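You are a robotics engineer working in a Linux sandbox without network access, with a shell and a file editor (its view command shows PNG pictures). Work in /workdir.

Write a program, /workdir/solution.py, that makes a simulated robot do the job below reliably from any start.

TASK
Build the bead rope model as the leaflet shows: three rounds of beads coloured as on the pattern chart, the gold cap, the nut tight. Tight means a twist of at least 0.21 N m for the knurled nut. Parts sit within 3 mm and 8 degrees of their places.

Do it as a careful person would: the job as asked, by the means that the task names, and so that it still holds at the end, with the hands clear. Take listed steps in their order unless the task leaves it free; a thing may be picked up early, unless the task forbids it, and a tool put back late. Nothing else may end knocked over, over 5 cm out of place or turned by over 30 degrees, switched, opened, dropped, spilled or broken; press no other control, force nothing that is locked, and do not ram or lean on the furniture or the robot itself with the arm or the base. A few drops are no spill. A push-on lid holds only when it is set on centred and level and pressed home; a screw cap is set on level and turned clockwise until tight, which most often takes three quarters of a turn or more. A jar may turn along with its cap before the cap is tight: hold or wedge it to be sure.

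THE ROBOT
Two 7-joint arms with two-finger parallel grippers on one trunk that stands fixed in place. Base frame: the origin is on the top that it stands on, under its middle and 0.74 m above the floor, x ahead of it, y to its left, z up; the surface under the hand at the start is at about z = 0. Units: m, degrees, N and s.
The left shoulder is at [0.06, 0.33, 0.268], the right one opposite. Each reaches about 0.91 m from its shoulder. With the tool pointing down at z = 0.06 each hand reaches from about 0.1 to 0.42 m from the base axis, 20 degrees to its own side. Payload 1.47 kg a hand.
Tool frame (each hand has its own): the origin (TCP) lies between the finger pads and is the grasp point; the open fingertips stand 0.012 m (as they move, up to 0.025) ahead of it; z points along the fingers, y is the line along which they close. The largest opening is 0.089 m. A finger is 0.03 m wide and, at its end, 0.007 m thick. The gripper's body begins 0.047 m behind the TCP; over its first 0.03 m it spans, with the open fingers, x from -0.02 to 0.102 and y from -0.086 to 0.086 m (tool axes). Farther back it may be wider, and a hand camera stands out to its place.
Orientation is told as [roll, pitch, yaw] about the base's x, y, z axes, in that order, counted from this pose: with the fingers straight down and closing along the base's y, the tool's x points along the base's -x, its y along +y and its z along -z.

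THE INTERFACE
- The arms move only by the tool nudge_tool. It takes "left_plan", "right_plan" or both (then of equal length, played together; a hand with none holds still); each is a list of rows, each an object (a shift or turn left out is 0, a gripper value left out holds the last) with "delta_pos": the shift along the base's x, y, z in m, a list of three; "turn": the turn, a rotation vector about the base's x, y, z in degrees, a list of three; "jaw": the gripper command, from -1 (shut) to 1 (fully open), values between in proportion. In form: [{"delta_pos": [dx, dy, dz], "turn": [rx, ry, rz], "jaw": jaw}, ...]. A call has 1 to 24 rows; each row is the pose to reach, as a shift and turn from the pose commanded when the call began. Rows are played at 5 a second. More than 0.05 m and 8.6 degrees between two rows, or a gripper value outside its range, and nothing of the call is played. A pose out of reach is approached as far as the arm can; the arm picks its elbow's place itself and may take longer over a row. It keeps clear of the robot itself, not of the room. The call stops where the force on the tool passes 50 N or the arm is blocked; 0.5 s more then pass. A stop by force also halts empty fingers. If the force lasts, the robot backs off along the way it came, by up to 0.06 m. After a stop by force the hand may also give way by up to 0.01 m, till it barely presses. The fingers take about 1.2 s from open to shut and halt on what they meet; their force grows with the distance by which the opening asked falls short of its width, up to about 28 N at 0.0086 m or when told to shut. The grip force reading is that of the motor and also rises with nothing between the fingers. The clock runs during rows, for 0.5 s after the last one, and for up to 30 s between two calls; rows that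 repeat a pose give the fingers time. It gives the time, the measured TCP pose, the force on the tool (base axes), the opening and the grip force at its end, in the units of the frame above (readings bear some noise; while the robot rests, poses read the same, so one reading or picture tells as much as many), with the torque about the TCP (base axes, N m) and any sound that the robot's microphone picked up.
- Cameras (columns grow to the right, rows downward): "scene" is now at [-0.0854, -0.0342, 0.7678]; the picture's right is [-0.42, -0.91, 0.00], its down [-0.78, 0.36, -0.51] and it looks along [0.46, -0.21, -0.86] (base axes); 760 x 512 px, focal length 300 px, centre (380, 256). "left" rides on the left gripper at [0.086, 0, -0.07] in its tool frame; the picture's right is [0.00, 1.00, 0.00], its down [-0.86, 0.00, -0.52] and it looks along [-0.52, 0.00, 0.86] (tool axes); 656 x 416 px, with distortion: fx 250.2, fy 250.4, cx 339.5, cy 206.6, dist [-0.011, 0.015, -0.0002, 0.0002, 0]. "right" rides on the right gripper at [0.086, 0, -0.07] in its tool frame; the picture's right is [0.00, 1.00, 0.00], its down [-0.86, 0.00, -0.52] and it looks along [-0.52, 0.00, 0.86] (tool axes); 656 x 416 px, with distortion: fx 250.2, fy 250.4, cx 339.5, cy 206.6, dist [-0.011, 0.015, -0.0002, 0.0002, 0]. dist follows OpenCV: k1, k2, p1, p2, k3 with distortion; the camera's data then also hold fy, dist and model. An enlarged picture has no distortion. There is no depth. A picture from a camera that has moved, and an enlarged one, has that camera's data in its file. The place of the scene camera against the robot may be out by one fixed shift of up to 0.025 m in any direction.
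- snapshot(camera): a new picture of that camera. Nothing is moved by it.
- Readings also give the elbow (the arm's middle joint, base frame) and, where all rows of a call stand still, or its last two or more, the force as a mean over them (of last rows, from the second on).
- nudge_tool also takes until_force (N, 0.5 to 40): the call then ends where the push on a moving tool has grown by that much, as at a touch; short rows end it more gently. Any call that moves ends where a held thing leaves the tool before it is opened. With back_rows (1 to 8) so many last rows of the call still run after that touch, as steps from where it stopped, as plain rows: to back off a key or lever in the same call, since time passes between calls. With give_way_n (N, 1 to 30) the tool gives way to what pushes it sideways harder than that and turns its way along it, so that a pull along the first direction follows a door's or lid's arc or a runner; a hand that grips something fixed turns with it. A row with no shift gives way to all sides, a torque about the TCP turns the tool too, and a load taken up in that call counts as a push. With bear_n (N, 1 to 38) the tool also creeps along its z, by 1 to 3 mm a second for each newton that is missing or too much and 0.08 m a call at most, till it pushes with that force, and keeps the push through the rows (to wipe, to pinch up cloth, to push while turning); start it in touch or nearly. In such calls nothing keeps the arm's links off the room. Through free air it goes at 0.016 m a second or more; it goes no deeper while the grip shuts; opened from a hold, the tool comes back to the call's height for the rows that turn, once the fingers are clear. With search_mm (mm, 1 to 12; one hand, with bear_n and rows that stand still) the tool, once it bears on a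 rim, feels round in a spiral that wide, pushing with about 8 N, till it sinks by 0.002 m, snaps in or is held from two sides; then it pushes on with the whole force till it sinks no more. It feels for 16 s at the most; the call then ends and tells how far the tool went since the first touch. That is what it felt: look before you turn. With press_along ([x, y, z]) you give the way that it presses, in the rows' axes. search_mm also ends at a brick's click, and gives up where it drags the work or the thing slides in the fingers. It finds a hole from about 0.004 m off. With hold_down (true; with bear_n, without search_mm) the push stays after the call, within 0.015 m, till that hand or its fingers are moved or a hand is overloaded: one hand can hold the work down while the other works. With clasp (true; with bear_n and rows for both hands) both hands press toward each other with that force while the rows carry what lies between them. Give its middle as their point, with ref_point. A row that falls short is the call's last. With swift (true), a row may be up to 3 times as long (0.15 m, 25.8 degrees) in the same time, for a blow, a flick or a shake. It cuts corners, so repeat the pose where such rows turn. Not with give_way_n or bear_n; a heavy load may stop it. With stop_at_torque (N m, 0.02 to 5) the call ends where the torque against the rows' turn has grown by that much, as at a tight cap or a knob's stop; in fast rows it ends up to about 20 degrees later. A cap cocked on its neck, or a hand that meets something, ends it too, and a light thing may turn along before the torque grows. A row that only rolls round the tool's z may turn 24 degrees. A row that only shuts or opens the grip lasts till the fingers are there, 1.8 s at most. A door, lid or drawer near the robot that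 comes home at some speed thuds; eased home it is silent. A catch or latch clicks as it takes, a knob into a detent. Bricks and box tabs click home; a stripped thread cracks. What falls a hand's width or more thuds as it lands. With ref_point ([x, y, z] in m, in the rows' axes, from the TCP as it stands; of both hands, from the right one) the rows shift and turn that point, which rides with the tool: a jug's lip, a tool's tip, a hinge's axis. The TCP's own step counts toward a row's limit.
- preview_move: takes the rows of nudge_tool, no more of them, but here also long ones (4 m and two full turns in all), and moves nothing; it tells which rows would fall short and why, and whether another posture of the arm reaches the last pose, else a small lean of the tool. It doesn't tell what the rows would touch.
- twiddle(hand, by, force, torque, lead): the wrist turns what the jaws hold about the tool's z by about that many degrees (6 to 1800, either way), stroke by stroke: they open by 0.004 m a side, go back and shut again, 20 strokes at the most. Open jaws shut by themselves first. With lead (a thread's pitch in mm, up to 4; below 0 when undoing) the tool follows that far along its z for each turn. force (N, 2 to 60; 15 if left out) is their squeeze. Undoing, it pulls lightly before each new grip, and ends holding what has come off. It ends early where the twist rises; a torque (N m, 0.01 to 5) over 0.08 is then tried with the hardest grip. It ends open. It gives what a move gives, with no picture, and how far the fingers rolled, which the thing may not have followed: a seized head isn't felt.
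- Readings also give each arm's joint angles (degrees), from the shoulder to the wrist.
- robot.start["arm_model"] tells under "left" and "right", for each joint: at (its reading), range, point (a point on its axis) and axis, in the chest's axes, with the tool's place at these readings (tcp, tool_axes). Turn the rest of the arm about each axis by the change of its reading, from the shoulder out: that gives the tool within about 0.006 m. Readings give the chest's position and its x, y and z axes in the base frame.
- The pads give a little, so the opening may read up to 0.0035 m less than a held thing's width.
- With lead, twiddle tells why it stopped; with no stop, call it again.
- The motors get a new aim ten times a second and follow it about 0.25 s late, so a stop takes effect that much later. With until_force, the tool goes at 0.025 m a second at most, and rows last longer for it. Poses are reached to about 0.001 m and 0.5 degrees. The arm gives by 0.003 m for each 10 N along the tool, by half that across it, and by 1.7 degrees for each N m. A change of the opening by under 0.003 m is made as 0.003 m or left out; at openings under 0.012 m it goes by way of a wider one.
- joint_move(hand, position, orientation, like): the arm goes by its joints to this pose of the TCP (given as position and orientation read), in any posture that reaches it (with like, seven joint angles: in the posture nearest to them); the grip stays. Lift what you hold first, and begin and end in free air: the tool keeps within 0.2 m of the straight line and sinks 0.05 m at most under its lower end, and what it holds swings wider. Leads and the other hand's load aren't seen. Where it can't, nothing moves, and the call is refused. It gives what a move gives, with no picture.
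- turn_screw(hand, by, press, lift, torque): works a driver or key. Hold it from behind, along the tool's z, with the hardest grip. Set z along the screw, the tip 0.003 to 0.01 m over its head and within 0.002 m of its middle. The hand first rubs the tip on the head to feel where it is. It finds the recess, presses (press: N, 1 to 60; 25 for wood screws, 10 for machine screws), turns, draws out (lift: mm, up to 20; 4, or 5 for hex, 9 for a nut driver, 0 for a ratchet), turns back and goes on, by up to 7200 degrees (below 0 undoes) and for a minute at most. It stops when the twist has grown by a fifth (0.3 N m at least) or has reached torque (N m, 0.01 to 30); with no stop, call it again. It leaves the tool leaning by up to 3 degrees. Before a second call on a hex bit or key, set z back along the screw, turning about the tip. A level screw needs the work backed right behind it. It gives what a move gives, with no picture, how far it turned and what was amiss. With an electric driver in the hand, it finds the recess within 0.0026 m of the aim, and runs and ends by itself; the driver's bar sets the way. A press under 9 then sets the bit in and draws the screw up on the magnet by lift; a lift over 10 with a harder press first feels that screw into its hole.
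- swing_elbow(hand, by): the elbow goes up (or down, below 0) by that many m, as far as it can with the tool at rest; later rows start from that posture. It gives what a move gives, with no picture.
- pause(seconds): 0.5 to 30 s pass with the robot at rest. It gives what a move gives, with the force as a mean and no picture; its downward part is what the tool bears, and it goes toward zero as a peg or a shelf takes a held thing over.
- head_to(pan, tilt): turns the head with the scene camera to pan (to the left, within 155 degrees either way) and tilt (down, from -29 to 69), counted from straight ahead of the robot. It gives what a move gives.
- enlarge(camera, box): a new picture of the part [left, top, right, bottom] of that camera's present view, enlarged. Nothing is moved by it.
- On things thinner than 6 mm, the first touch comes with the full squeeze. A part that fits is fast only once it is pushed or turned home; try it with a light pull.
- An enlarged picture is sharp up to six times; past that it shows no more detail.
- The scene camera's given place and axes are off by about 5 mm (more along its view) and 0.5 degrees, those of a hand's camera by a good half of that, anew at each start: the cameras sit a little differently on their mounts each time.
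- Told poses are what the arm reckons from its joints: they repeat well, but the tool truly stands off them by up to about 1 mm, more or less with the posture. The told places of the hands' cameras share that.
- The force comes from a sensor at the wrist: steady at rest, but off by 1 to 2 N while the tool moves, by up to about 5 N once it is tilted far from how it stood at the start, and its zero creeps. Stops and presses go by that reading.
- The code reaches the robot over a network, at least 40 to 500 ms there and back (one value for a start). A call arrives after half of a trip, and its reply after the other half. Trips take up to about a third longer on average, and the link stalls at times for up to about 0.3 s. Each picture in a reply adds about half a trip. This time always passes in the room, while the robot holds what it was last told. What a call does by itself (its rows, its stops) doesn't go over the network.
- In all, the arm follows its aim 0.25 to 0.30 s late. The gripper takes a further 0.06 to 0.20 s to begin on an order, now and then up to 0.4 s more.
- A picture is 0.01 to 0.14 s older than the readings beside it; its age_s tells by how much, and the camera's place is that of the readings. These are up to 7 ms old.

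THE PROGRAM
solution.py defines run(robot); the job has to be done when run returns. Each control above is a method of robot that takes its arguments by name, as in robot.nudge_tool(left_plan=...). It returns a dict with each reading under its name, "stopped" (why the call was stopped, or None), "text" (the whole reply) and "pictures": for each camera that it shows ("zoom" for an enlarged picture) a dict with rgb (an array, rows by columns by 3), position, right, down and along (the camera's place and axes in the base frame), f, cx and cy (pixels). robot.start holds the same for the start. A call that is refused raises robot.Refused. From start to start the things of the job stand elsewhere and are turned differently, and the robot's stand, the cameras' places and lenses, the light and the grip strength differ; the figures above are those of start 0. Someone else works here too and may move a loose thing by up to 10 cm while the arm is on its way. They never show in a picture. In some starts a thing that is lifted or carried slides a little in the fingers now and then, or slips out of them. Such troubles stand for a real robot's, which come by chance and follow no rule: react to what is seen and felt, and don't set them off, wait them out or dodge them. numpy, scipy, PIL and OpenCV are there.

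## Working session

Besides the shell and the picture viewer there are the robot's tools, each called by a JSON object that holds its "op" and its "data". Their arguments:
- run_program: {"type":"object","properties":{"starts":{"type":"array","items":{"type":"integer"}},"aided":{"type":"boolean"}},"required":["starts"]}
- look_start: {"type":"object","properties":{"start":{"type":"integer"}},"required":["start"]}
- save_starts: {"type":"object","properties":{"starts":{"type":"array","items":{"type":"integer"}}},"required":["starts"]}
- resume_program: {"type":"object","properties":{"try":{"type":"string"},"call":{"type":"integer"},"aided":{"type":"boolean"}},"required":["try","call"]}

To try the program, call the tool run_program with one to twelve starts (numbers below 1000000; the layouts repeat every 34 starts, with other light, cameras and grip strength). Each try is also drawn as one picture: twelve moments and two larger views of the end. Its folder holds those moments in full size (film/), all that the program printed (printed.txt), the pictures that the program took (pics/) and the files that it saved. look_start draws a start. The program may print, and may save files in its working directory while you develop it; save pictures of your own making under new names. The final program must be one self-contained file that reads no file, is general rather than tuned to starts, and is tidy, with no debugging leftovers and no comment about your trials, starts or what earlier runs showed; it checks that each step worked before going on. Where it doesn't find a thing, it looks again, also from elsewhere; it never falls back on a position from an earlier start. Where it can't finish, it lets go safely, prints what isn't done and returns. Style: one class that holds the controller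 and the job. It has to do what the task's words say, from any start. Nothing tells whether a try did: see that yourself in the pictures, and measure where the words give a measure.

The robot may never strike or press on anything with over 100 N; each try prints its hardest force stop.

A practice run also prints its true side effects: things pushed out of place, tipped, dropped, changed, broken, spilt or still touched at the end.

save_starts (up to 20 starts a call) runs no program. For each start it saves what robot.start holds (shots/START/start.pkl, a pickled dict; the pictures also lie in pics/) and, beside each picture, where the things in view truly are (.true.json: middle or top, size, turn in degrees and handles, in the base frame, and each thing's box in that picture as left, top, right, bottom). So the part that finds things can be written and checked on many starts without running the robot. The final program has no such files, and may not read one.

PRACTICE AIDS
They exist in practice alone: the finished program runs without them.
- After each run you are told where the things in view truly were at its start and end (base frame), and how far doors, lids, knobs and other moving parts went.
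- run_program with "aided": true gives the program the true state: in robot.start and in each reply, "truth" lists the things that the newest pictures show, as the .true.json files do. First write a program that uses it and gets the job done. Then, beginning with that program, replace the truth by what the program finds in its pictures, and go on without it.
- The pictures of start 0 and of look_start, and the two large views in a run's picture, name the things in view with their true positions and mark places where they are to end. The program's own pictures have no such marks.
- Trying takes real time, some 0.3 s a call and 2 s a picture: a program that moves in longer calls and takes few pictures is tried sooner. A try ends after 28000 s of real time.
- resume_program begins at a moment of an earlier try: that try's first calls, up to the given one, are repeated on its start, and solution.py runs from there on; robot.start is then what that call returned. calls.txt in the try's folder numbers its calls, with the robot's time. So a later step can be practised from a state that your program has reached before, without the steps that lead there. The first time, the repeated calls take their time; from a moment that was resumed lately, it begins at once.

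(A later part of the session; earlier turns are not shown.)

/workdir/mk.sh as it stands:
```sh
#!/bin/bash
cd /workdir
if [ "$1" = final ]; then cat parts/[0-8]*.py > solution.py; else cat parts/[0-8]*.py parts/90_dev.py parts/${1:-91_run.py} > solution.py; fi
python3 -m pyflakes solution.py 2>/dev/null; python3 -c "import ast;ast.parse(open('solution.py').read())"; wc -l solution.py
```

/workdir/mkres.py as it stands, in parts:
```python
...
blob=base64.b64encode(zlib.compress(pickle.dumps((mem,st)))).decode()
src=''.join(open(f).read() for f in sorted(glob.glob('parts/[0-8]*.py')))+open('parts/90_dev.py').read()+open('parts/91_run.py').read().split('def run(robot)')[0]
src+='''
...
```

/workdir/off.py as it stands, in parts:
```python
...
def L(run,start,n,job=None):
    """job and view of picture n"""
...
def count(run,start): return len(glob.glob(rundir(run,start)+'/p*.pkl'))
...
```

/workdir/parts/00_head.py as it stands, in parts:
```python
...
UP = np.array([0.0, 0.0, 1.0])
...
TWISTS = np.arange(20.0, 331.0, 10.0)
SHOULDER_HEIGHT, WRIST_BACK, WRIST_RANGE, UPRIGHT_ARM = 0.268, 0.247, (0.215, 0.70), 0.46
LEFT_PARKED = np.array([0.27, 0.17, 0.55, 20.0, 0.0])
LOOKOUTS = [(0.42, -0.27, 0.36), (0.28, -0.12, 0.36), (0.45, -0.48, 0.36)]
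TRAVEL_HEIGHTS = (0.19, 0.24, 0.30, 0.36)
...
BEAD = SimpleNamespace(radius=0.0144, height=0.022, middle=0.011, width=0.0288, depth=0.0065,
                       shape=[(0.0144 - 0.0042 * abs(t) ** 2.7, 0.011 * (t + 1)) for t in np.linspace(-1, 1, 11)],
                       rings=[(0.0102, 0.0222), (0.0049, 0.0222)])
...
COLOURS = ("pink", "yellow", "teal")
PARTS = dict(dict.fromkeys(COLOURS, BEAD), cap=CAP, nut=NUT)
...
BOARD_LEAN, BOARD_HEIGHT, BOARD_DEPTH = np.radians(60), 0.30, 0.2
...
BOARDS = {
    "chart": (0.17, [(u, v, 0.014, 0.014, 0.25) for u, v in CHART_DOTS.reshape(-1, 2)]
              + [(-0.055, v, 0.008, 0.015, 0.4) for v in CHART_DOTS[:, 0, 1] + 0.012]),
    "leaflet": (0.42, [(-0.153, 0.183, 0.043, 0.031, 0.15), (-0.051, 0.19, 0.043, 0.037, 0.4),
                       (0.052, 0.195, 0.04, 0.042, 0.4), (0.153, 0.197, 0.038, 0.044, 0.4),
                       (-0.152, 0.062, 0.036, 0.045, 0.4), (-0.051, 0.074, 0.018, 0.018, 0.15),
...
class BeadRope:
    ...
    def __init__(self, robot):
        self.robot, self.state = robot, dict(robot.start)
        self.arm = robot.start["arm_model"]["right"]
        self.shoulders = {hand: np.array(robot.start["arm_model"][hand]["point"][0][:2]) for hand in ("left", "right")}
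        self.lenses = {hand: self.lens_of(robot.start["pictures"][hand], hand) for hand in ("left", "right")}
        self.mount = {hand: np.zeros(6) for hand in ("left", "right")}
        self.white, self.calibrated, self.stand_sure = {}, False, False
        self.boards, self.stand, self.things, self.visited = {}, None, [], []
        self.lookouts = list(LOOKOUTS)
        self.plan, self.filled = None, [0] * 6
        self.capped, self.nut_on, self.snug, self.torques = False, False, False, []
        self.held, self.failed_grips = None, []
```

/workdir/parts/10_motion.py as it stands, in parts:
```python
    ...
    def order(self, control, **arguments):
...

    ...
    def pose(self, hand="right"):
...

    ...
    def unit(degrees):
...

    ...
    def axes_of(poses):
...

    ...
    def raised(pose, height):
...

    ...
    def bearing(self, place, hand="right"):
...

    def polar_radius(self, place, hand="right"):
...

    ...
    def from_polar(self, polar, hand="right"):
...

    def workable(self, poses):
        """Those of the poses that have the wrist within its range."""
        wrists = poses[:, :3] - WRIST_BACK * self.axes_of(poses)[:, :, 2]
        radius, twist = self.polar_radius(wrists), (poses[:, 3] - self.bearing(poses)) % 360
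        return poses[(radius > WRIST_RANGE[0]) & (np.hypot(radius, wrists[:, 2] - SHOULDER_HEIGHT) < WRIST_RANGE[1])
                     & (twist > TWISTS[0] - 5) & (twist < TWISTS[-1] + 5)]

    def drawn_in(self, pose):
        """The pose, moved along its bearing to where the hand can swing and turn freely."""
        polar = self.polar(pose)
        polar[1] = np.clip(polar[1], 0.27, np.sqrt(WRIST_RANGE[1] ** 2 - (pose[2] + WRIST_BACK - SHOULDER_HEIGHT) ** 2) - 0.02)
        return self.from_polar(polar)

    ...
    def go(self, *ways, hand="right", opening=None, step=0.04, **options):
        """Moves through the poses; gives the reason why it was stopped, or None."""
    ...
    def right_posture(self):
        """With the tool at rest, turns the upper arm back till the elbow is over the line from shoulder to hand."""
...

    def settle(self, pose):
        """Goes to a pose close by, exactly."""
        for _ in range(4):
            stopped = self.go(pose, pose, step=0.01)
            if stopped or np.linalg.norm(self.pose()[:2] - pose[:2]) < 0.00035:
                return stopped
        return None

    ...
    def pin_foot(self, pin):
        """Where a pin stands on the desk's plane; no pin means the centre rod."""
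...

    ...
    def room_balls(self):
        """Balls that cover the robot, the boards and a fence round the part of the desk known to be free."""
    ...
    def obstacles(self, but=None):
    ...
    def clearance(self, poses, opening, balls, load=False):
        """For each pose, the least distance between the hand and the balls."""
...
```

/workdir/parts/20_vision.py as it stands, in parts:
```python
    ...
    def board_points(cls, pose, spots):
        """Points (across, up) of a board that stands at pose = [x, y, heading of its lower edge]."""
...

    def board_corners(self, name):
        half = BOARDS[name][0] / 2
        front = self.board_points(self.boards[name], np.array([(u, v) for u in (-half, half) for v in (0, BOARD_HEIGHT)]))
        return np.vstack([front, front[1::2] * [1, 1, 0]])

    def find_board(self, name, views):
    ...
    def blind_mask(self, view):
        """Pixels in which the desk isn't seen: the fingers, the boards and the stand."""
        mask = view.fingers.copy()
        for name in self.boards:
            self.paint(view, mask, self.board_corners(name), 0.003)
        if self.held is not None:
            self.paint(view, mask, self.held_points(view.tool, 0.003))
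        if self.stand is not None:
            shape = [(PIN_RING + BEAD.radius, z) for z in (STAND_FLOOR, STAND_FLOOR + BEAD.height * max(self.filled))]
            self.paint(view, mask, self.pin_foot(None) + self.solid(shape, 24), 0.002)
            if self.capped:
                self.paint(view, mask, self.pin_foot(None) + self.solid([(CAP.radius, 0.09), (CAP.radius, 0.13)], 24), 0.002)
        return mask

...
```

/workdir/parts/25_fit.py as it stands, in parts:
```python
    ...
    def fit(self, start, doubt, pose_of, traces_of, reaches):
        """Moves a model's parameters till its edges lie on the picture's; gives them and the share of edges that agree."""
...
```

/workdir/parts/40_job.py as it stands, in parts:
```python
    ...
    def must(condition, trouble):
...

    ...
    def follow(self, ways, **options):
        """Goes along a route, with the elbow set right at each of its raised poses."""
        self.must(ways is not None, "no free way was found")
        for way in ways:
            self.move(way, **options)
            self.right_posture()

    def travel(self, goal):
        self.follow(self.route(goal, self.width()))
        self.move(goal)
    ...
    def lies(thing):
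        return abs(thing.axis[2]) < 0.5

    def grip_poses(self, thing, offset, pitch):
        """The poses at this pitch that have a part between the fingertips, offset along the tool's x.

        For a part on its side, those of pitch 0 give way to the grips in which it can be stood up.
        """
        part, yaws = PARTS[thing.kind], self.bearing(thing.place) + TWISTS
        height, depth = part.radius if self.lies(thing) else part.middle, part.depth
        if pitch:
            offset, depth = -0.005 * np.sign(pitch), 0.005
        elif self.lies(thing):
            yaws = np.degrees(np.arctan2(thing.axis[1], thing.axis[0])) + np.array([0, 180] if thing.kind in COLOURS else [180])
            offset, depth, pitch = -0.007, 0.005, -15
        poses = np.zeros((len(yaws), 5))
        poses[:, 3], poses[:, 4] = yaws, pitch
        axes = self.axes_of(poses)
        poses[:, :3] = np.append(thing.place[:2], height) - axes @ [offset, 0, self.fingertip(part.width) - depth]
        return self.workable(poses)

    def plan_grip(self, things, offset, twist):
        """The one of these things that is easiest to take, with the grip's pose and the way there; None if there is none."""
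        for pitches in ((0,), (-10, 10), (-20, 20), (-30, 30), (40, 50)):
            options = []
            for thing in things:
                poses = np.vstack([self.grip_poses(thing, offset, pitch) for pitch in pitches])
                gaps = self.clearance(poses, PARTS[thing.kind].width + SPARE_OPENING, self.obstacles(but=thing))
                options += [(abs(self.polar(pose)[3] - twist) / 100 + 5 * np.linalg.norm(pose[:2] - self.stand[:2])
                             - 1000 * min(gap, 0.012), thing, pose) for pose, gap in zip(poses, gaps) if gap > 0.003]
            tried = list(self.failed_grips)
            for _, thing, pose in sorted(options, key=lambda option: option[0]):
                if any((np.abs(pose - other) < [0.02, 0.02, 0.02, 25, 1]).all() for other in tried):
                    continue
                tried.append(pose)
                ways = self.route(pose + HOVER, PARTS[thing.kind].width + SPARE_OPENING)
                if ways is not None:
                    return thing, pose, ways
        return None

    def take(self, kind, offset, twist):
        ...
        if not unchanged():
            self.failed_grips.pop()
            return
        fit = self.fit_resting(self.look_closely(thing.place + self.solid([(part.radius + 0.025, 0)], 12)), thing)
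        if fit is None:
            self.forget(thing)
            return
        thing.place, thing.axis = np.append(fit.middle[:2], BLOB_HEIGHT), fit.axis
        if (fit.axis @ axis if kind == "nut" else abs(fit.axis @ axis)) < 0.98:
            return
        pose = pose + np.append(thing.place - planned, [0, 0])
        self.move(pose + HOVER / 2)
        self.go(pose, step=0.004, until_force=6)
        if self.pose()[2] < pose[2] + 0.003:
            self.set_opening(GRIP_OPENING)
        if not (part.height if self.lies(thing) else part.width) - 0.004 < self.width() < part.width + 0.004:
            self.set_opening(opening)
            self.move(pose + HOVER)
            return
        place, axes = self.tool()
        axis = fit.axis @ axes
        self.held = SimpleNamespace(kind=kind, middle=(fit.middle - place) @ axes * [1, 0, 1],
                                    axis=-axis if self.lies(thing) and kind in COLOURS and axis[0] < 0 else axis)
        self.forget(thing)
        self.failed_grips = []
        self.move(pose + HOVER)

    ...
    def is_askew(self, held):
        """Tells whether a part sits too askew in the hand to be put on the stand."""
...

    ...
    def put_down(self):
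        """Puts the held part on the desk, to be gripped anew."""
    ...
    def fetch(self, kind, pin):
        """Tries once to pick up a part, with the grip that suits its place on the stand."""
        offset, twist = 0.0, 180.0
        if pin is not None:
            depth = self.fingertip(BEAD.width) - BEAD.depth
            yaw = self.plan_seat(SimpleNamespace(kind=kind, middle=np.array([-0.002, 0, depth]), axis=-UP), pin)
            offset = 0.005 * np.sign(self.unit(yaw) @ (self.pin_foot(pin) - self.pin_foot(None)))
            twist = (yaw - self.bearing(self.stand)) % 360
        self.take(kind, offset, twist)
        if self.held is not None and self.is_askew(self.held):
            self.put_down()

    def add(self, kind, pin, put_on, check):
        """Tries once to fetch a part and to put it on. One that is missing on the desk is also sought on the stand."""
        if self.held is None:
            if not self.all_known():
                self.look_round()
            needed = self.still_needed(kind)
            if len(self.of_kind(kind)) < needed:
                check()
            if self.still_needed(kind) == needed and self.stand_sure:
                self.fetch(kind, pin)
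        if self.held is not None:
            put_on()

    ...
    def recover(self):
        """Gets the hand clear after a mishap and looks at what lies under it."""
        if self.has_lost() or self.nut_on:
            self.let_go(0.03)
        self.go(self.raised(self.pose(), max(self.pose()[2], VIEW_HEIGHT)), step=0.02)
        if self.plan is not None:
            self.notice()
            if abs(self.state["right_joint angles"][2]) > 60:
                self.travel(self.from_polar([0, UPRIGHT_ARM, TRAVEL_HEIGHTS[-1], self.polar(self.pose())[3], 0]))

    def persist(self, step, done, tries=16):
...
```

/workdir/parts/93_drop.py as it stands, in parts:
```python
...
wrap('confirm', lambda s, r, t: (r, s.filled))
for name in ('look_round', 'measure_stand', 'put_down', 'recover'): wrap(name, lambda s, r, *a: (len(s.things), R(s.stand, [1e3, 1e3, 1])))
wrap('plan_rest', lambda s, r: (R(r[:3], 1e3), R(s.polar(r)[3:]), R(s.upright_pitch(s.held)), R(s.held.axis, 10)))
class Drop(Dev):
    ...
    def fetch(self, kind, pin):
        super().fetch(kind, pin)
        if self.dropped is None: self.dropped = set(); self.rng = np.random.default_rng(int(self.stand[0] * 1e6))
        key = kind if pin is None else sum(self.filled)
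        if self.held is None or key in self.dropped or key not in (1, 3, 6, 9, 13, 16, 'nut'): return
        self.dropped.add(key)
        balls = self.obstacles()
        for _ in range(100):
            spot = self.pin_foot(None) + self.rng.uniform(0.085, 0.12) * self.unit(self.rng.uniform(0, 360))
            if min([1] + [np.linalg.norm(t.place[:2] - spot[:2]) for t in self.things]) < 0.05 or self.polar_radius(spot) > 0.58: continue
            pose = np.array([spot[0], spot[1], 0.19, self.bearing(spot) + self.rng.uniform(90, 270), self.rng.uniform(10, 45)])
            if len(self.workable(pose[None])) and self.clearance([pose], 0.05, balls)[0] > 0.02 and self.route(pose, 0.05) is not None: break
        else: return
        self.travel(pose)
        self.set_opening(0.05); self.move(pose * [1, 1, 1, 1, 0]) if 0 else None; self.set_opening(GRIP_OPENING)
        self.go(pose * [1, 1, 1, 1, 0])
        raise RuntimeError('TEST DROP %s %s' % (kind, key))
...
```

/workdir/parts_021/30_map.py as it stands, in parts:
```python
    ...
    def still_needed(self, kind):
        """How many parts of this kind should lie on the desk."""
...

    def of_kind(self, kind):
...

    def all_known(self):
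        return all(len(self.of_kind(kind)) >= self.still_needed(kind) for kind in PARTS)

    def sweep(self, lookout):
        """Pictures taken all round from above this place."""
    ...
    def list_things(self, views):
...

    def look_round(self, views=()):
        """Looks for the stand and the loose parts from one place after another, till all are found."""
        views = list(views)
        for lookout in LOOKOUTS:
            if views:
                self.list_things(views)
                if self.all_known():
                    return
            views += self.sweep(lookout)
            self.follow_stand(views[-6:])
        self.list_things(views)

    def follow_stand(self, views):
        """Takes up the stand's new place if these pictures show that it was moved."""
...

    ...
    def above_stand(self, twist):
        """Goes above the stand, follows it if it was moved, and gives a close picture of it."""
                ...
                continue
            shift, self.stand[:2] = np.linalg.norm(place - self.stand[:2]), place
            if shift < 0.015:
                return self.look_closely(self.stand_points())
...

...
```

```bash
cd /workdir; python3 - <<'E'
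def edit(p,*pairs):
    s=open(p).read()
    for a,b in zip(pairs[::2],pairs[1::2]):
        assert s.count(a)==1,(p,a,s.count(a)); s=s.replace(a,b)
    open(p,'w').write(s)
edit('parts/00_head.py',
'SHOULDER_HEIGHT, WRIST_BACK, WRIST_RANGE, UPRIGHT_ARM = 0.268, 0.247, (0.215, 0.70), 0.46\n',
'''SHOULDER_HEIGHT, WRIST_BACK, WRIST_RANGE = 0.268, 0.247, (0.215, 0.70)
HOME, HOME_ANGLES = (0.52, -0.33, 0.36), [0, -3, 0, 99, 0, 85]
''',
'self.lookouts = list(LOOKOUTS)','self.lookouts, self.not_found = list(LOOKOUTS), 0')
edit('parts/10_motion.py',
'''        """Those of the poses that have the wrist within its range."""
        wrists = poses[:, :3] - WRIST_BACK * self.axes_of(poses)[:, :, 2]
        radius, twist = self.polar_radius(wrists), (poses[:, 3] - self.bearing(poses)) % 360
        return poses[(radius > WRIST_RANGE[0]) & (np.hypot(radius, wrists[:, 2] - SHOULDER_HEIGHT) < WRIST_RANGE[1])
                     & (twist > TWISTS[0] - 5) & (twist < TWISTS[-1] + 5)]
''','''        """Those of the poses that have the wrist within its range, and don't point so far outward that it flips."""
        fingers = self.axes_of(poses)[:, :, 2]
        wrists, outward = poses[:, :3] - WRIST_BACK * fingers, (fingers * self.unit(self.bearing(poses))).sum(1)
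        radius, twist = self.polar_radius(wrists), (poses[:, 3] - self.bearing(poses)) % 360
        return poses[(radius > WRIST_RANGE[0]) & (np.hypot(radius, wrists[:, 2] - SHOULDER_HEIGHT) < WRIST_RANGE[1])
                     & (twist > TWISTS[0] - 5) & (twist < TWISTS[-1] + 5) & (outward < np.clip(radius, 0.35, 0.6))]
''',
'''        """The pose, moved along its bearing to where the hand can swing and turn freely."""
        polar = self.polar(pose)
''','''        """The pose, moved along its bearing and tilted back to where the hand can swing and turn freely."""
        polar = self.polar(pose)
        polar[4] = np.clip(polar[4], -20, 20)
''',
'''    def settle(self, pose):''','''    def is_wound_up(self):
        """Tells whether the right arm's wrist has flipped over or its upper arm has turned far aside."""
        angles = self.state["right_joint angles"]
        return angles[5] < 0 or abs(angles[2]) > 60

    def unwind(self):
        """Brings the right arm back to its plain posture, high over the desk."""
        twist = np.clip(self.polar(self.pose())[3], TWISTS[0], TWISTS[-1])
        self.go(self.drawn_in(self.pose()), self.drawn_in(self.raised(self.pose(), HOME[2])), np.array([*HOME, twist, 0]))
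        self.order("joint_move", hand="right", position=list(HOME), orientation=[0, 0, (twist + 180) % 360 - 180],
                   like=[*HOME_ANGLES, 180 - twist])

    def settle(self, pose):''')
edit('parts/20_vision.py',
'''    def board_corners(self, name):
        half = BOARDS[name][0] / 2
        front = self.board_points(self.boards[name], np.array([(u, v) for u in (-half, half) for v in (0, BOARD_HEIGHT)]))
''','''    def board_corners(self, name):
        """The corners of a board, from a bead's height up, and the points on the desk under its upper ones."""
        half = BOARDS[name][0] / 2
        front = self.board_points(self.boards[name], np.array(list(product((-half, half), (BEAD.height, BOARD_HEIGHT)))))
''')
edit('parts/30_map.py',
'''    def all_known(self):
        return all(len(self.of_kind(kind)) >= self.still_needed(kind) for kind in PARTS)
''','''    def missing(self):
        """Of how many loose parts the place isn't known."""
        return sum(max(self.still_needed(kind) - len(self.of_kind(kind)), 0) for kind in PARTS)
''',
'''        for lookout in LOOKOUTS:
            if views:
                self.list_things(views)
                if self.all_known():
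                    return
            views += self.sweep(lookout)
            self.follow_stand(views[-6:])
        self.list_things(views)
''','''        if views:
            self.list_things(views)
        for lookout in [LOOKOUTS[0], (*self.stand[:2], TRAVEL_HEIGHTS[2]), *LOOKOUTS[1:]]:
            if self.missing() or not views:
                views += self.sweep(lookout)
                self.follow_stand(views[-6:])
                self.list_things(views)
        self.not_found = self.missing()
''',
'''            shift, self.stand[:2] = np.linalg.norm(place - self.stand[:2]), place
''','''            shift = np.linalg.norm(place - self.stand[:2])
            if shift > 0.009 or not self.stand_sure:
                self.stand[:2], self.stand_sure = place, False
''')
edit('parts/40_job.py',
'return abs(thing.axis[2]) < 0.5','return abs(thing.axis[2]) < 0.8',
'''            yaws = np.degrees(np.arctan2(thing.axis[1], thing.axis[0])) + np.array([0, 180] if thing.kind in COLOURS else [180])
''','''            either_end = thing.kind in COLOURS and thing.axis[2] < 0.3
            yaws = np.degrees(np.arctan2(thing.axis[1], thing.axis[0])) + np.array([0, 180] if either_end else [180])
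''',
'abs(fit.axis @ axis)) < 0.98:','abs(fit.axis @ axis)) < 0.97:',
'''axis=-axis if self.lies(thing) and kind in COLOURS and axis[0] < 0 else axis)''','''axis=-axis if kind in COLOURS and 0.4 * axis[0] < axis[2] else axis)''',
'''            self.right_posture()

    def travel''','''            self.right_posture()
            self.must(self.state["right_joint angles"][5] > 0, "the wrist has flipped over")

    def travel''',
'''        if self.held is not None and self.is_askew(self.held):
            self.put_down()
''','',
'''            if not self.all_known():
                self.look_round()
''','''            if self.missing() > self.not_found or not self.of_kind(kind):
                self.look_round()
''',
'''        if self.held is not None:
            put_on()
''','''        if self.held is not None and self.is_askew(self.held):
            self.put_down()
        elif self.held is not None:
            put_on()
''',
'''            if abs(self.state["right_joint angles"][2]) > 60:
                self.travel(self.from_polar([0, UPRIGHT_ARM, TRAVEL_HEIGHTS[-1], self.polar(self.pose())[3], 0]))
''','''        if self.is_wound_up():
            self.unwind()
''')
edit('parts/93_drop.py',
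'''        if self.held is None or key''','''        if self.held is None or self.is_askew(self.held) or key''',
'self.rng.uniform(10, 45)])','self.rng.uniform(5, 25)])',
'''            if min([1]''','''            if self.clearance([np.array([spot[0], spot[1], 0.03, 0, 0])], 0.089, self.room_balls())[0] < 0.02: continue
            if min([1]''',
'self.bearing(spot) + self.rng.uniform(90, 270)','self.bearing(spot) + self.rng.uniform(30, 120)')
edit('parts/91_run.py',"'put_down', 'recover')","'put_down', 'recover', 'unwind')")
edit('parts/93_drop.py',"'put_down', 'recover')","'put_down', 'recover', 'unwind')")
E
cat > t28.py <<'E'
# offline: grips + routes for beads round the mast, the column, the stand and far out
from off import *
run,start,n=map(int,sys.argv[1:4])
j,v=L(run,start,n); j.not_found=0
j.things=[]; S=900
im=np.full((1000,1100,3),255,np.uint8)
px=lambda p:(int((0.3-p[1])*S+50),int((0.9-p[0])*S+50))
for b in j.obstacles():
    if b[2]<0.04: cv2.circle(im,px(b),max(1,int(b[3]*S)),(180,180,180),1)
rng=np.random.default_rng(0)
pts=[np.array([0,0,0])+r*j.unit(a) for r in (0.075,0.09,0.11) for a in np.arange(-100,60,20.)]+[np.array([0.06,-0.33,0])+r*j.unit(a) for r in (0.095,0.12,0.2) for a in np.arange(-30,120,30.)]
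pts+=[j.pin_foot(None)+r*j.unit(a) for r in (0.083,0.11) for a in np.arange(0,360,30.)]+[np.array([0.06,-0.33,0])+r*j.unit(a) for r in (0.72,0.77,0.8) for a in (-20.,-10.)]
for p in pts:
    for k,axis in enumerate((UP,j.unit(rng.uniform(0,360)))):
        t=SimpleNamespace(kind='pink',place=p+0.012*UP,axis=axis); j.things=[t]; j.failed_grips=[]; j.held=None
        r=j.plan_grip([t],0.005,180)
        c=(255,0,0) if r is None else (0,160,0)
        q=np.array(px(p))+[12*k-6,0]
        cv2.circle(im,tuple(map(int,q)),5,c,-1)
        if r is not None and r[1][4]: cv2.putText(im,'%d'%r[1][4],(int(q[0])-12+10*k,int(q[1])+16-24*k),0,0.35,(0,0,0),1)
cv2.imwrite('v/a.png',im[...,::-1])
E
rm -f v/a.png; time python3 t28.py 21 11 110
```

```text
real	0m9.088s
user	0m9.049s
sys	0m0.098s
```

View /workdir/v/a.png

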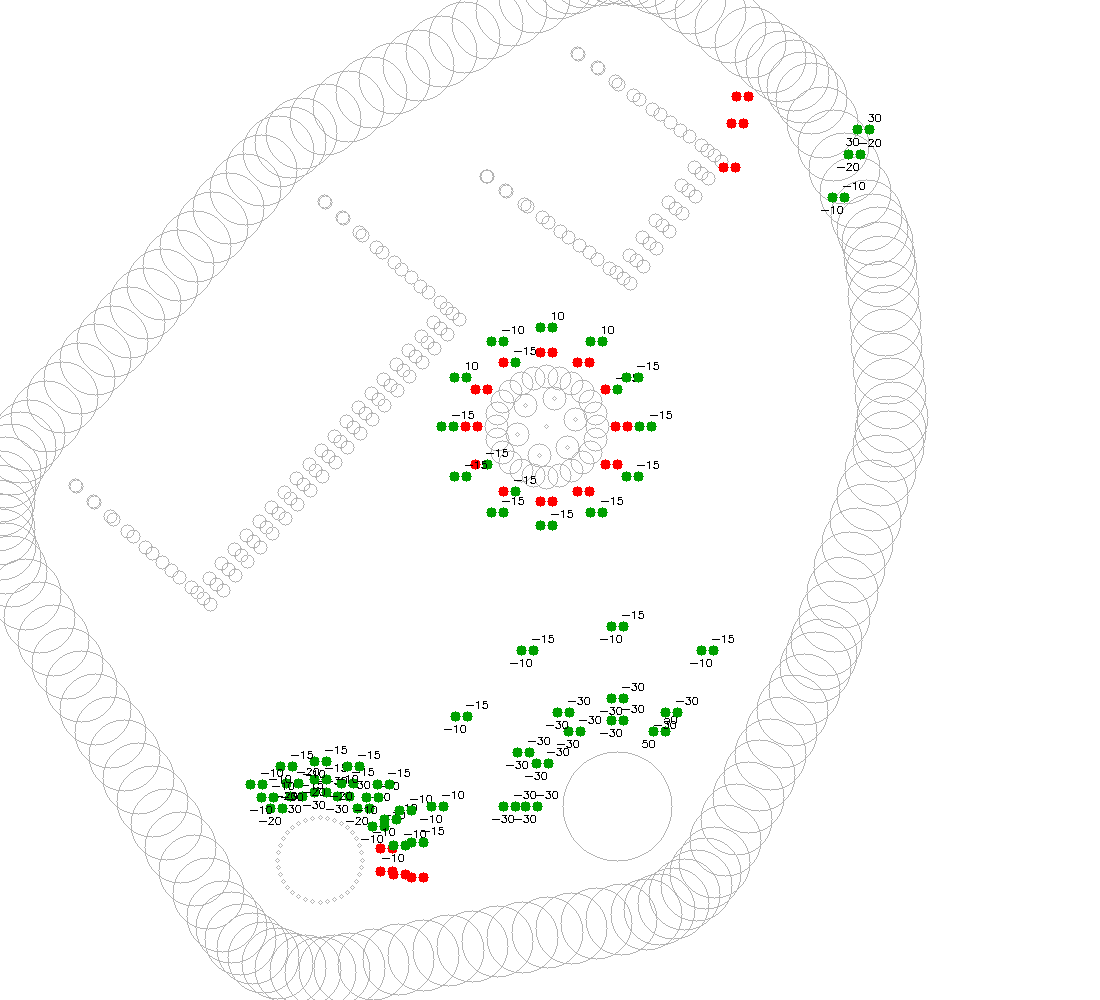

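```bash
cd /workdir; sed -i 's/for pitches in ((0,), (-10, 10), (-20, 20), (-30, 30), (40, 50)):/for pitches in ((0,), (-2, 2), (-10, 10), (-20, 20), (-30, 30), (40, 50)):/' parts/40_job.py; rm -f v/a.png; python3 t28.py 21 11 110; python3 - <<'E'
import cv2
im=cv2.imread('/workdir/v/a.png'); cv2.imwrite('/workdir/v/a.png',cv2.resize(im[290:560,410:690],None,fx=2,fy=2))
E
./mk.sh 93_drop.py
```

```text
1643 solution.py
```

View /workdir/v/a.png

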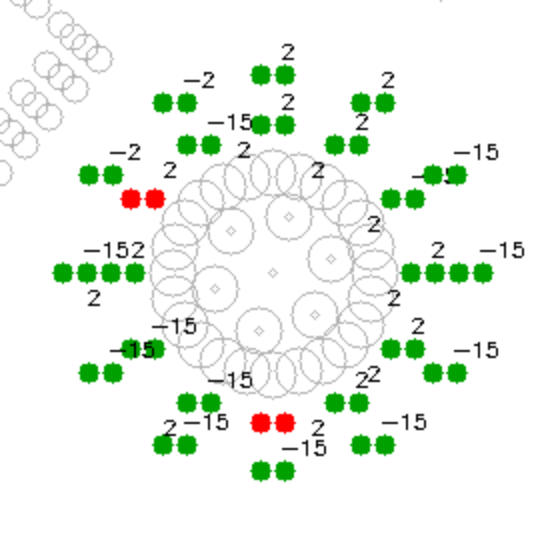

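{"op": "run_program", "data": {"starts": [7,11,17,3,19,13], "aided": true}}

```text
start 7: the program ran to its end; ended at 1231 s after 1035 calls; force stops 0; side effects: none; picture: runs/024_start7/film.png
truly, at the start (base frame, m): pin stand middle [0.459, -0.252, 0.068], turned -46.0 degrees; pink model bead middle [0.442, -0.48, 0.011], turned -101.0 degrees; yellow model bead middle [0.69, -0.467, 0.011], turned -159.0 degrees; teal model bead middle [0.557, -0.414, 0.011], turned 154.0 degrees; pink model bead middle [0.53, -0.174, 0.011], turned -41.0 degrees; yellow model bead middle [0.244, 0.093, 0.011], turned 116.0 degrees; teal model bead middle [0.651, -0.396, 0.011], turned -69.0 degrees; teal model bead middle [0.491, -0.403, 0.011], turned 73.0 degrees; pink model bead middle [0.592, -0.202, 0.011], turned 81.0 degrees; yellow model bead middle [0.273, 0.031, 0.011], turned 110.0 degrees; teal model bead middle [0.374, -0.189, 0.011], turned -60.0 degrees; pink model bead middle [0.222, -0.295, 0.011], turned 112.0 degrees; yellow model bead middle [0.287, -0.225, 0.011], turned 108.0 degrees; yellow model bead middle [0.53, -0.346, 0.011], turned -51.0 degrees; teal model bead middle [0.356, -0.354, 0.011], turned -127.0 degrees; pink model bead middle [0.579, -0.299, 0.011], turned 108.0 degrees
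truly, at the end (base frame, m): pin stand middle [0.459, -0.252, 0.068], turned -46.0 degrees; pink model bead middle [0.49, -0.243, 0.059], turned -46.0 degrees; yellow model bead middle [0.467, -0.22, 0.059], turned -129.0 degrees; teal model bead middle [0.45, -0.283, 0.037], turned -172.0 degrees; pink model bead middle [0.167, -0.485, 0.011], turned 114.0 degrees; yellow model bead middle [0.437, -0.228, 0.081], turned -170.0 degrees; teal model bead middle [0.436, -0.228, 0.059], turned 118.0 degrees; teal model bead middle [0.491, -0.244, 0.081], turned 121.0 degrees; pink model bead middle [0.436, -0.227, 0.037], turned 72.0 degrees; yellow model bead middle [0.481, -0.277, 0.081], turned 67.0 degrees; teal model bead middle [0.482, -0.275, 0.059], turned -159.0 degrees; pink model bead middle [0.467, -0.22, 0.081], turned -174.0 degrees; yellow model bead middle [0.427, -0.261, 0.037], turned 88.0 degrees; yellow model bead middle [0.45, -0.283, 0.059], turned -174.0 degrees; teal model bead middle [0.467, -0.22, 0.037], turned -99.0 degrees; pink model bead middle [0.482, -0.277, 0.037], turned 128.0 degrees
Trying again: TEST DROP teal 1
Trying again: TEST DROP yellow 3
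Trying again: TEST DROP teal 6
Trying again: a part slipped out of the fingers
Trying again: TEST DROP pink 9
Trying again: TEST DROP pink 13
Trying again: TEST DROP yellow 16
Trying again: no pink part was found within reach
Trying again: no pink part was found within reach
Trying again: no pink part was found within reach
Trying again: no pink part was found within reach
Trying again: no pink part was found within reach
Trying again: no pink part was found within reach
Trying again: no pink part was found within reach
Trying again: no pink part was found within reach
Trying again: no pink part was found within reach
Trying again: no pink part was found within reach
Trying again: no pink part was found within reach
Trying again: no pink part was found within reach
Trying again: no pink part was found within reach
Trying again: no pink part was found within reach
Trying again: no pink part was found within reach
Trying again: no pink part was found within reach
Not done: round 3 of the beads, the gold cap, the nut on the rod, the nut tight
1230.7 END 630 s real, calls 1035 [3, 3, 3, 3, 3, 2] False False False []

start 11: the program ran to its end; ended at 918 s after 765 calls; force stops 0; side effects: none; picture: runs/024_start11/film.png
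truly, at the start (base frame, m): pin stand middle [0.481, -0.252, 0.068], turned -135.0 degrees; pink model bead middle [0.263, -0.23, 0.011], turned 96.0 degrees; yellow model bead middle [0.414, -0.398, 0.011], turned -11.0 degrees; teal model bead middle [0.653, -0.498, 0.011], turned -52.0 degrees; pink model bead middle [0.321, -0.201, 0.011], turned -26.0 degrees; yellow model bead middle [0.216, -0.077, 0.011], turned 55.0 degrees; teal model bead middle [0.276, -0.444, 0.011], turned 23.0 degrees; teal model bead middle [0.227, -0.164, 0.011], turned -18.0 degrees; pink model bead middle [0.336, -0.416, 0.011], turned 81.0 degrees; yellow model bead middle [0.153, -0.046, 0.011], turned 173.0 degrees; teal model bead middle [0.155, -0.127, 0.011], turned -81.0 degrees; pink model bead middle [0.202, -0.356, 0.011], turned -140.0 degrees; yellow model bead middle [0.614, -0.194, 0.011], turned -114.0 degrees; yellow model bead middle [0.361, -0.3, 0.011], turned -8.0 degrees; teal model bead middle [0.219, 0.019, 0.011], turned -81.0 degrees; pink model bead middle [0.492, -0.511, 0.011], turned 119.0 degrees
truly, at the end (base frame, m): pin stand middle [0.481, -0.252, 0.068], turned -135.0 degrees; pink model bead middle [0.448, -0.244, 0.037], turned 98.0 degrees; yellow model bead middle [0.471, -0.22, 0.059], turned 131.0 degrees; teal model bead middle [0.449, -0.244, 0.059], turned -37.0 degrees; pink model bead middle [0.512, -0.261, 0.037], turned -41.0 degrees; yellow model bead middle [0.504, -0.229, 0.037], turned 21.0 degrees; teal model bead middle [0.511, -0.261, 0.059], turned 1.0 degrees; teal model bead middle [0.472, -0.22, 0.037], turned -51.0 degrees; pink model bead middle [0.504, -0.228, 0.059], turned -157.0 degrees; yellow model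 bead middle [0.511, -0.261, 0.081], turned 136.0 degrees; teal model bead middle [0.489, -0.284, 0.037], turned -123.0 degrees; pink model bead middle [0.202, -0.356, 0.011], turned -140.0 degrees; yellow model bead middle [0.49, -0.284, 0.059], turned -94.0 degrees; yellow model bead middle [0.457, -0.275, 0.037], turned 24.0 degrees; pink model bead middle [0.457, -0.275, 0.059], turned 167.0 degrees; yellow model bead middle [0.117, -0.192, 0.011], turned -122.0 degrees
Trying again: TEST DROP teal 1
Trying again: TEST DROP yellow 3
Trying again: TEST DROP teal 6
Trying again: TEST DROP pink 9
Trying again: TEST DROP pink 13
Trying again: no free way was found
Trying again: no free way was found
Trying again: no free way was found
Trying again: no free way was found
Trying again: no free way was found
Trying again: no free way was found
Trying again: no free way was found
Trying again: no free way was found
Trying again: no free way was found
Trying again: no free way was found
Trying again: no free way was found
Trying again: no free way was found
Trying again: no free way was found
Not done: round 3 of the beads, the gold cap, the nut on the rod, the nut tight
 917.8 END 449 s real, calls 765 [3, 2, 2, 2, 2, 2] False False False []

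start 17: the program ran to its end; ended at 1241 s after 781 calls; force stops 0; side effects: none; picture: runs/024_start17/film.png
truly, at the start (base frame, m): pin stand middle [0.517, -0.187, 0.068], turned 55.0 degrees; pink model bead middle [0.39, -0.258, 0.011], turned 65.0 degrees; yellow model bead middle [0.593, -0.437, 0.011], turned -55.0 degrees; teal model bead middle [0.735, -0.539, 0.011], turned -36.0 degrees; pink model bead middle [0.235, -0.292, 0.011], turned -5.0 degrees; yellow model bead middle [0.434, -0.091, 0.011], turned 164.0 degrees; teal model bead middle [0.638, -0.358, 0.011], turned 81.0 degrees; teal model bead middle [0.517, -0.581, 0.011], turned -133.0 degrees; pink model bead middle [0.402, -0.374, 0.011], turned 91.0 degrees; yellow model bead middle [0.139, -0.004, 0.011], turned 104.0 degrees; teal model bead middle [0.158, -0.33, 0.011], turned 30.0 degrees; pink model bead middle [0.168, -0.184, 0.011], turned 142.0 degrees; yellow model bead middle [0.462, -0.404, 0.011], turned -79.0 degrees; yellow model bead middle [0.629, -0.495, 0.011], turned 121.0 degrees; teal model bead middle [0.205, -0.141, 0.011], turned -69.0 degrees; pink model bead middle [0.311, -0.156, 0.011], turned 2.0 degrees
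truly, at the end (base frame, m): pin stand middle [0.517, -0.187, 0.068], turned 55.0 degrees; pink model bead middle [0.531, -0.216, 0.037], turned 92.0 degrees; yellow model bead middle [0.55, -0.191, 0.037], turned 51.0 degrees; teal model bead middle [0.485, -0.183, 0.081], turned -161.0 degrees; pink model bead middle [0.537, -0.16, 0.081], turned 31.0 degrees; yellow model bead middle [0.485, -0.184, 0.037], turned 148.0 degrees; teal model bead middle [0.536, -0.16, 0.037], turned -167.0 degrees; teal model bead middle [0.531, -0.217, 0.059], turned 4.0 degrees; pink model bead middle [0.485, -0.184, 0.059], turned 131.0 degrees; yellow model bead middle [0.139, -0.004, 0.011], turned 104.0 degrees; teal model bead middle [0.158, -0.33, 0.011], turned 30.0 degrees; pink model bead middle [0.168, -0.184, 0.011], turned 142.0 degrees; yellow model bead middle [0.537, -0.159, 0.059], turned -27.0 degrees; yellow model bead middle [0.499, -0.214, 0.059], turned 167.0 degrees; teal model bead middle [0.503, -0.157, 0.059], turned 139.0 degrees; pink model bead middle [0.504, -0.157, 0.037], turned -9.0 degrees
Trying again: TEST DROP teal 1
Trying again: TEST DROP yellow 3
Trying again: TEST DROP teal 6
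Trying again: TEST DROP pink 9
Trying again: TEST DROP pink 13
Trying again: no teal part was found within reach
Trying again: no teal part was found within reach
Trying again: no teal part was found within reach
Not done: round 3 of the beads, the gold cap, the nut on the rod, the nut tight
1241.0 END 511 s real, calls 781 [3, 2, 3, 2, 3, 2] False False False []

start 3: the program ran to its end; ended at 3480 s after 2201 calls; force stops 0; side effects: rm knob on the floor; picture: runs/024_start3/film.png
truly, at the start (base frame, m): pin stand middle [0.391, -0.193, 0.068], turned -130.0 degrees; pink model bead middle [0.536, -0.608, 0.011], turned 179.0 degrees; yellow model bead middle [0.344, -0.311, 0.011], turned -127.0 degrees; teal model bead middle [0.467, -0.464, 0.011], turned -17.0 degrees; pink model bead middle [0.214, -0.154, 0.011], turned 135.0 degrees; yellow model bead middle [0.168, -0.223, 0.011], turned 157.0 degrees; teal model bead middle [0.497, -0.293, 0.011], turned -131.0 degrees; teal model bead middle [0.384, -0.572, 0.011], turned 64.0 degrees; pink model bead middle [0.647, -0.491, 0.011], turned -167.0 degrees; yellow model bead middle [0.435, -0.321, 0.011], turned -172.0 degrees; teal model bead middle [0.193, -0.339, 0.011], turned 119.0 degrees; pink model bead middle [0.271, -0.098, 0.011], turned 20.0 degrees; yellow model bead middle [0.477, -0.382, 0.011], turned -143.0 degrees; yellow model bead middle [0.396, -0.432, 0.011], turned 160.0 degrees; teal model bead middle [0.206, 0.024, 0.011], turned -131.0 degrees; pink model bead middle [0.555, -0.453, 0.011], turned 66.0 degrees
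truly, at the end (base frame, m): pin stand middle [0.386, -0.115, 0.068], turned -130.0 degrees; pink model bead middle [0.408, -0.09, 0.081], turned -122.0 degrees; yellow model bead middle [0.354, -0.11, 0.037], turned -74.0 degrees; teal model bead middle [0.397, -0.146, 0.059], turned 82.0 degrees; pink model bead middle [0.398, -0.146, 0.037], turned 144.0 degrees; yellow model bead middle [0.375, -0.085, 0.081], turned 151.0 degrees; teal model bead middle [0.353, -0.11, 0.081], turned 44.0 degrees; teal model bead middle [0.374, -0.084, 0.059], turned 148.0 degrees; pink model bead middle [0.365, -0.14, 0.081], turned 24.0 degrees; yellow model bead middle [0.397, -0.146, 0.081], turned -69.0 degrees; teal model bead middle [0.418, -0.121, 0.081], turned -142.0 degrees; pink model bead middle [0.375, -0.084, 0.037], turned 2.0 degrees; yellow model bead middle [0.418, -0.122, 0.037], turned -66.0 degrees; yellow model bead middle [0.408, -0.09, 0.059], turned -135.0 degrees; teal model bead middle [0.407, -0.09, 0.037], turned -146.0 degrees; pink model bead middle [0.354, -0.109, 0.059], turned 113.0 degrees
Trying again: TEST DROP teal 1
Trying again: TEST DROP yellow 3
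Trying again: TEST DROP teal 6
Trying again: TEST DROP pink 9
Trying again: a part slipped out of the fingers
Trying again: a part slipped out of the fingers
Trying again: TEST DROP yellow 16
Trying again: TEST DROP nut nut
Trying again: no nut part was found within reach
Trying again: no nut part was found within reach
Trying again: no nut part was found within reach
Trying again: no nut part was found within reach
Trying again: no nut part was found within reach
Trying again: no nut part was found within reach
Trying again: no nut part was found within reach
Trying again: no nut part was found within reach
Trying again: no nut part was found within reach
Trying again: no nut part was found within reach
Trying again: no nut part was found within reach
Trying again: no nut part was found within reach
Trying CRASH Traceback (most recent call last):
  File "solution.py", line 1547, in order
    r = super().order(control, **kw)
  File "solution.py", line 90, in order
    reply = getattr(self.robot, control)(**arguments)
  File "solution.py", line 1569, in g
    if self.count > 2200 or time.time() - T0 > 2400: raise Cut('dev limit')
                                                     ^^^^^^^^^^^^^^^^^^^^^^
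<run_path>.Cut: dev limit

3480.1 END 1260 s real, calls 2201 [3, 3, 3, 3, 3, 3] True False False []

start 19: the program ran to its end; ended at 3060 s after 2201 calls; force stops 0; side effects: none; picture: runs/024_start19/film.png
truly, at the start (base frame, m): pin stand middle [0.404, -0.062, 0.068], turned -50.0 degrees; pink model bead middle [0.455, -0.17, 0.011], turned -97.0 degrees; yellow model bead middle [0.396, -0.546, 0.011], turned -66.0 degrees; teal model bead middle [0.535, -0.554, 0.011], turned 60.0 degrees; pink model bead middle [0.06, -0.23, 0.011], turned -49.0 degrees; yellow model bead middle [0.245, 0.0, 0.011], turned -128.0 degrees; teal model bead middle [0.304, -0.227, 0.011], turned -93.0 degrees; teal model bead middle [0.561, -0.303, 0.011], turned 114.0 degrees; pink model bead middle [0.478, -0.401, 0.011], turned -47.0 degrees; yellow model bead middle [0.255, -0.079, 0.011], turned 94.0 degrees; teal model bead middle [0.427, -0.319, 0.011], turned 163.0 degrees; pink model bead middle [0.138, -0.165, 0.011], turned -123.0 degrees; yellow model bead middle [0.482, -0.237, 0.011], turned -41.0 degrees; yellow model bead middle [0.27, -0.282, 0.011], turned 113.0 degrees; teal model bead middle [0.33, -0.161, 0.011], turned -146.0 degrees; pink model bead middle [0.575, -0.418, 0.011], turned 138.0 degrees
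truly, at the end (base frame, m): pin stand middle [0.404, -0.062, 0.068], turned -50.0 degrees; pink model bead middle [0.425, -0.087, 0.037], turned -71.0 degrees; yellow model bead middle [0.396, -0.546, 0.011], turned -66.0 degrees; teal model bead middle [0.383, -0.037, 0.059], turned 140.0 degrees; yellow model bead middle [0.436, -0.056, 0.037], turned 80.0 degrees; teal model bead middle [0.372, -0.067, 0.081], turned -71.0 degrees; teal model bead middle [0.426, -0.087, 0.059], turned 157.0 degrees; pink model bead middle [0.383, -0.037, 0.037], turned 7.0 degrees; yellow model bead middle [0.371, -0.068, 0.037], turned 80.0 degrees; teal model bead middle [0.605, -0.169, 0.013], turned -38.0 degrees; pink model bead middle [0.414, -0.031, 0.081], turned 75.0 degrees; yellow model bead middle [0.425, -0.087, 0.081], turned -16.0 degrees; yellow model bead middle [0.393, -0.092, 0.059], turned 90.0 degrees; teal model bead middle [0.414, -0.031, 0.037], turned -83.0 degrees; pink model bead middle [0.371, -0.068, 0.059], turned -156.0 degrees; yellow model bead middle [0.414, -0.031, 0.059], turned -128.0 degrees
Trying again: TEST DROP teal 1
Trying again: TEST DROP yellow 3
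Trying again: TEST DROP teal 6
Trying again: TEST DROP pink 9
Trying again: TEST DROP pink 13
Trying again: no teal part was found within reach
Trying again: no teal part was found within reach
Trying again: no teal part was found within reach
Trying again: no teal part was found within reach
Trying again: no teal part was found within reach
Trying again: no teal part was found within reach
Trying again: no teal part was found within reach
Trying again: no teal part was found within reach
Trying again: no teal part was found within reach
Trying again: no teal part was found within reach
Trying again: no teal part was found within reach
Trying again: no teal part was found within reach
Trying again: no teal part was found within reach
Trying CRASH Traceback (most recent call last):
  File "solution.py", line 1547, in order
    r = super().order(control, **kw)
  File "solution.py", line 90, in order
    reply = getattr(self.robot, control)(**arguments)
  File "solution.py", line 1569, in g
    if self.count > 2200 or time.time() - T0 > 2400: raise Cut('dev limit')
                                                     ^^^^^^^^^^^^^^^^^^^^^^
<run_path>.Cut: dev limit

3059.2 END 1144 s real, calls 2201 [3, 2, 3, 2, 3, 2] False False False []

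start 13: the program ran to its end; ended at 1512 s after 1298 calls; force stops 0; side effects: none; picture: runs/024_start13/film.png
truly, at the start (base frame, m): pin stand middle [0.358, -0.162, 0.068], turned 35.0 degrees; pink model bead middle [0.406, -0.327, 0.011], turned 111.0 degrees; yellow model bead middle [0.208, -0.268, 0.011], turned 36.0 degrees; teal model bead middle [0.508, -0.334, 0.011], turned 19.0 degrees; pink model bead middle [0.152, 0.009, 0.011], turned -56.0 degrees; yellow model bead middle [0.099, -0.156, 0.011], turned -45.0 degrees; teal model bead middle [0.618, -0.408, 0.011], turned -112.0 degrees; teal model bead middle [0.5, -0.405, 0.011], turned -53.0 degrees; pink model bead middle [0.561, -0.179, 0.011], turned -26.0 degrees; yellow model bead middle [0.384, -0.012, 0.011], turned 7.0 degrees; teal model bead middle [0.179, -0.166, 0.011], turned 124.0 degrees; pink model bead middle [0.422, -0.446, 0.011], turned -3.0 degrees; yellow model bead middle [0.487, -0.206, 0.011], turned 37.0 degrees; yellow model bead middle [0.561, -0.5, 0.011], turned -154.0 degrees; teal model bead middle [0.252, 0.132, 0.011], turned -126.0 degrees; pink model bead middle [0.123, -0.099, 0.011], turned -102.0 degrees
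truly, at the end (base frame, m): pin stand middle [0.358, -0.162, 0.068], turned 35.0 degrees; yellow model bead middle [0.328, -0.148, 0.081], turned 178.0 degrees; teal model bead middle [0.385, -0.142, 0.081], turned 17.0 degrees; pink model bead middle [0.355, -0.129, 0.081], turned 85.0 degrees; teal model bead middle [0.389, -0.175, 0.059], turned -45.0 degrees; pink model bead middle [0.328, -0.147, 0.037], turned 5.0 degrees; yellow model bead middle [0.331, -0.181, 0.037], turned -39.0 degrees; teal model bead middle [0.33, -0.181, 0.081], turned 105.0 degrees; yellow model bead middle [0.384, -0.142, 0.037], turned -16.0 degrees; teal model bead middle [0.355, -0.128, 0.037], turned -162.0 degrees; yellow model bead middle [0.355, -0.129, 0.059], turned 25.0 degrees; teal model bead middle [0.328, -0.148, 0.059], turned -47.0 degrees; pink model bead middle [0.332, -0.181, 0.059], turned -9.0 degrees; gold end cap middle [0.358, -0.161, 0.109], turned -107.0 degrees; knurled nut middle [0.286, 0.061, 0.016], turned 82.0 degrees; rope model leaflet middle [0.518, 0.115, 0.133], turned -48.0 degrees
Trying again: TEST DROP teal 1
Trying again: a part slipped out of the fingers
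Trying again: TEST DROP yellow 3
Trying again: TEST DROP teal 6
Trying again: a part slipped out of the fingers
Trying again: TEST DROP pink 13
Trying again: TEST DROP yellow 16
Trying again: a part slipped out of the fingers
Trying again: TEST DROP nut nut
Not done: the nut on the rod, the nut tight
1511.8 END 691 s real, calls 1298 [3, 3, 3, 3, 3, 3] True False False []
```

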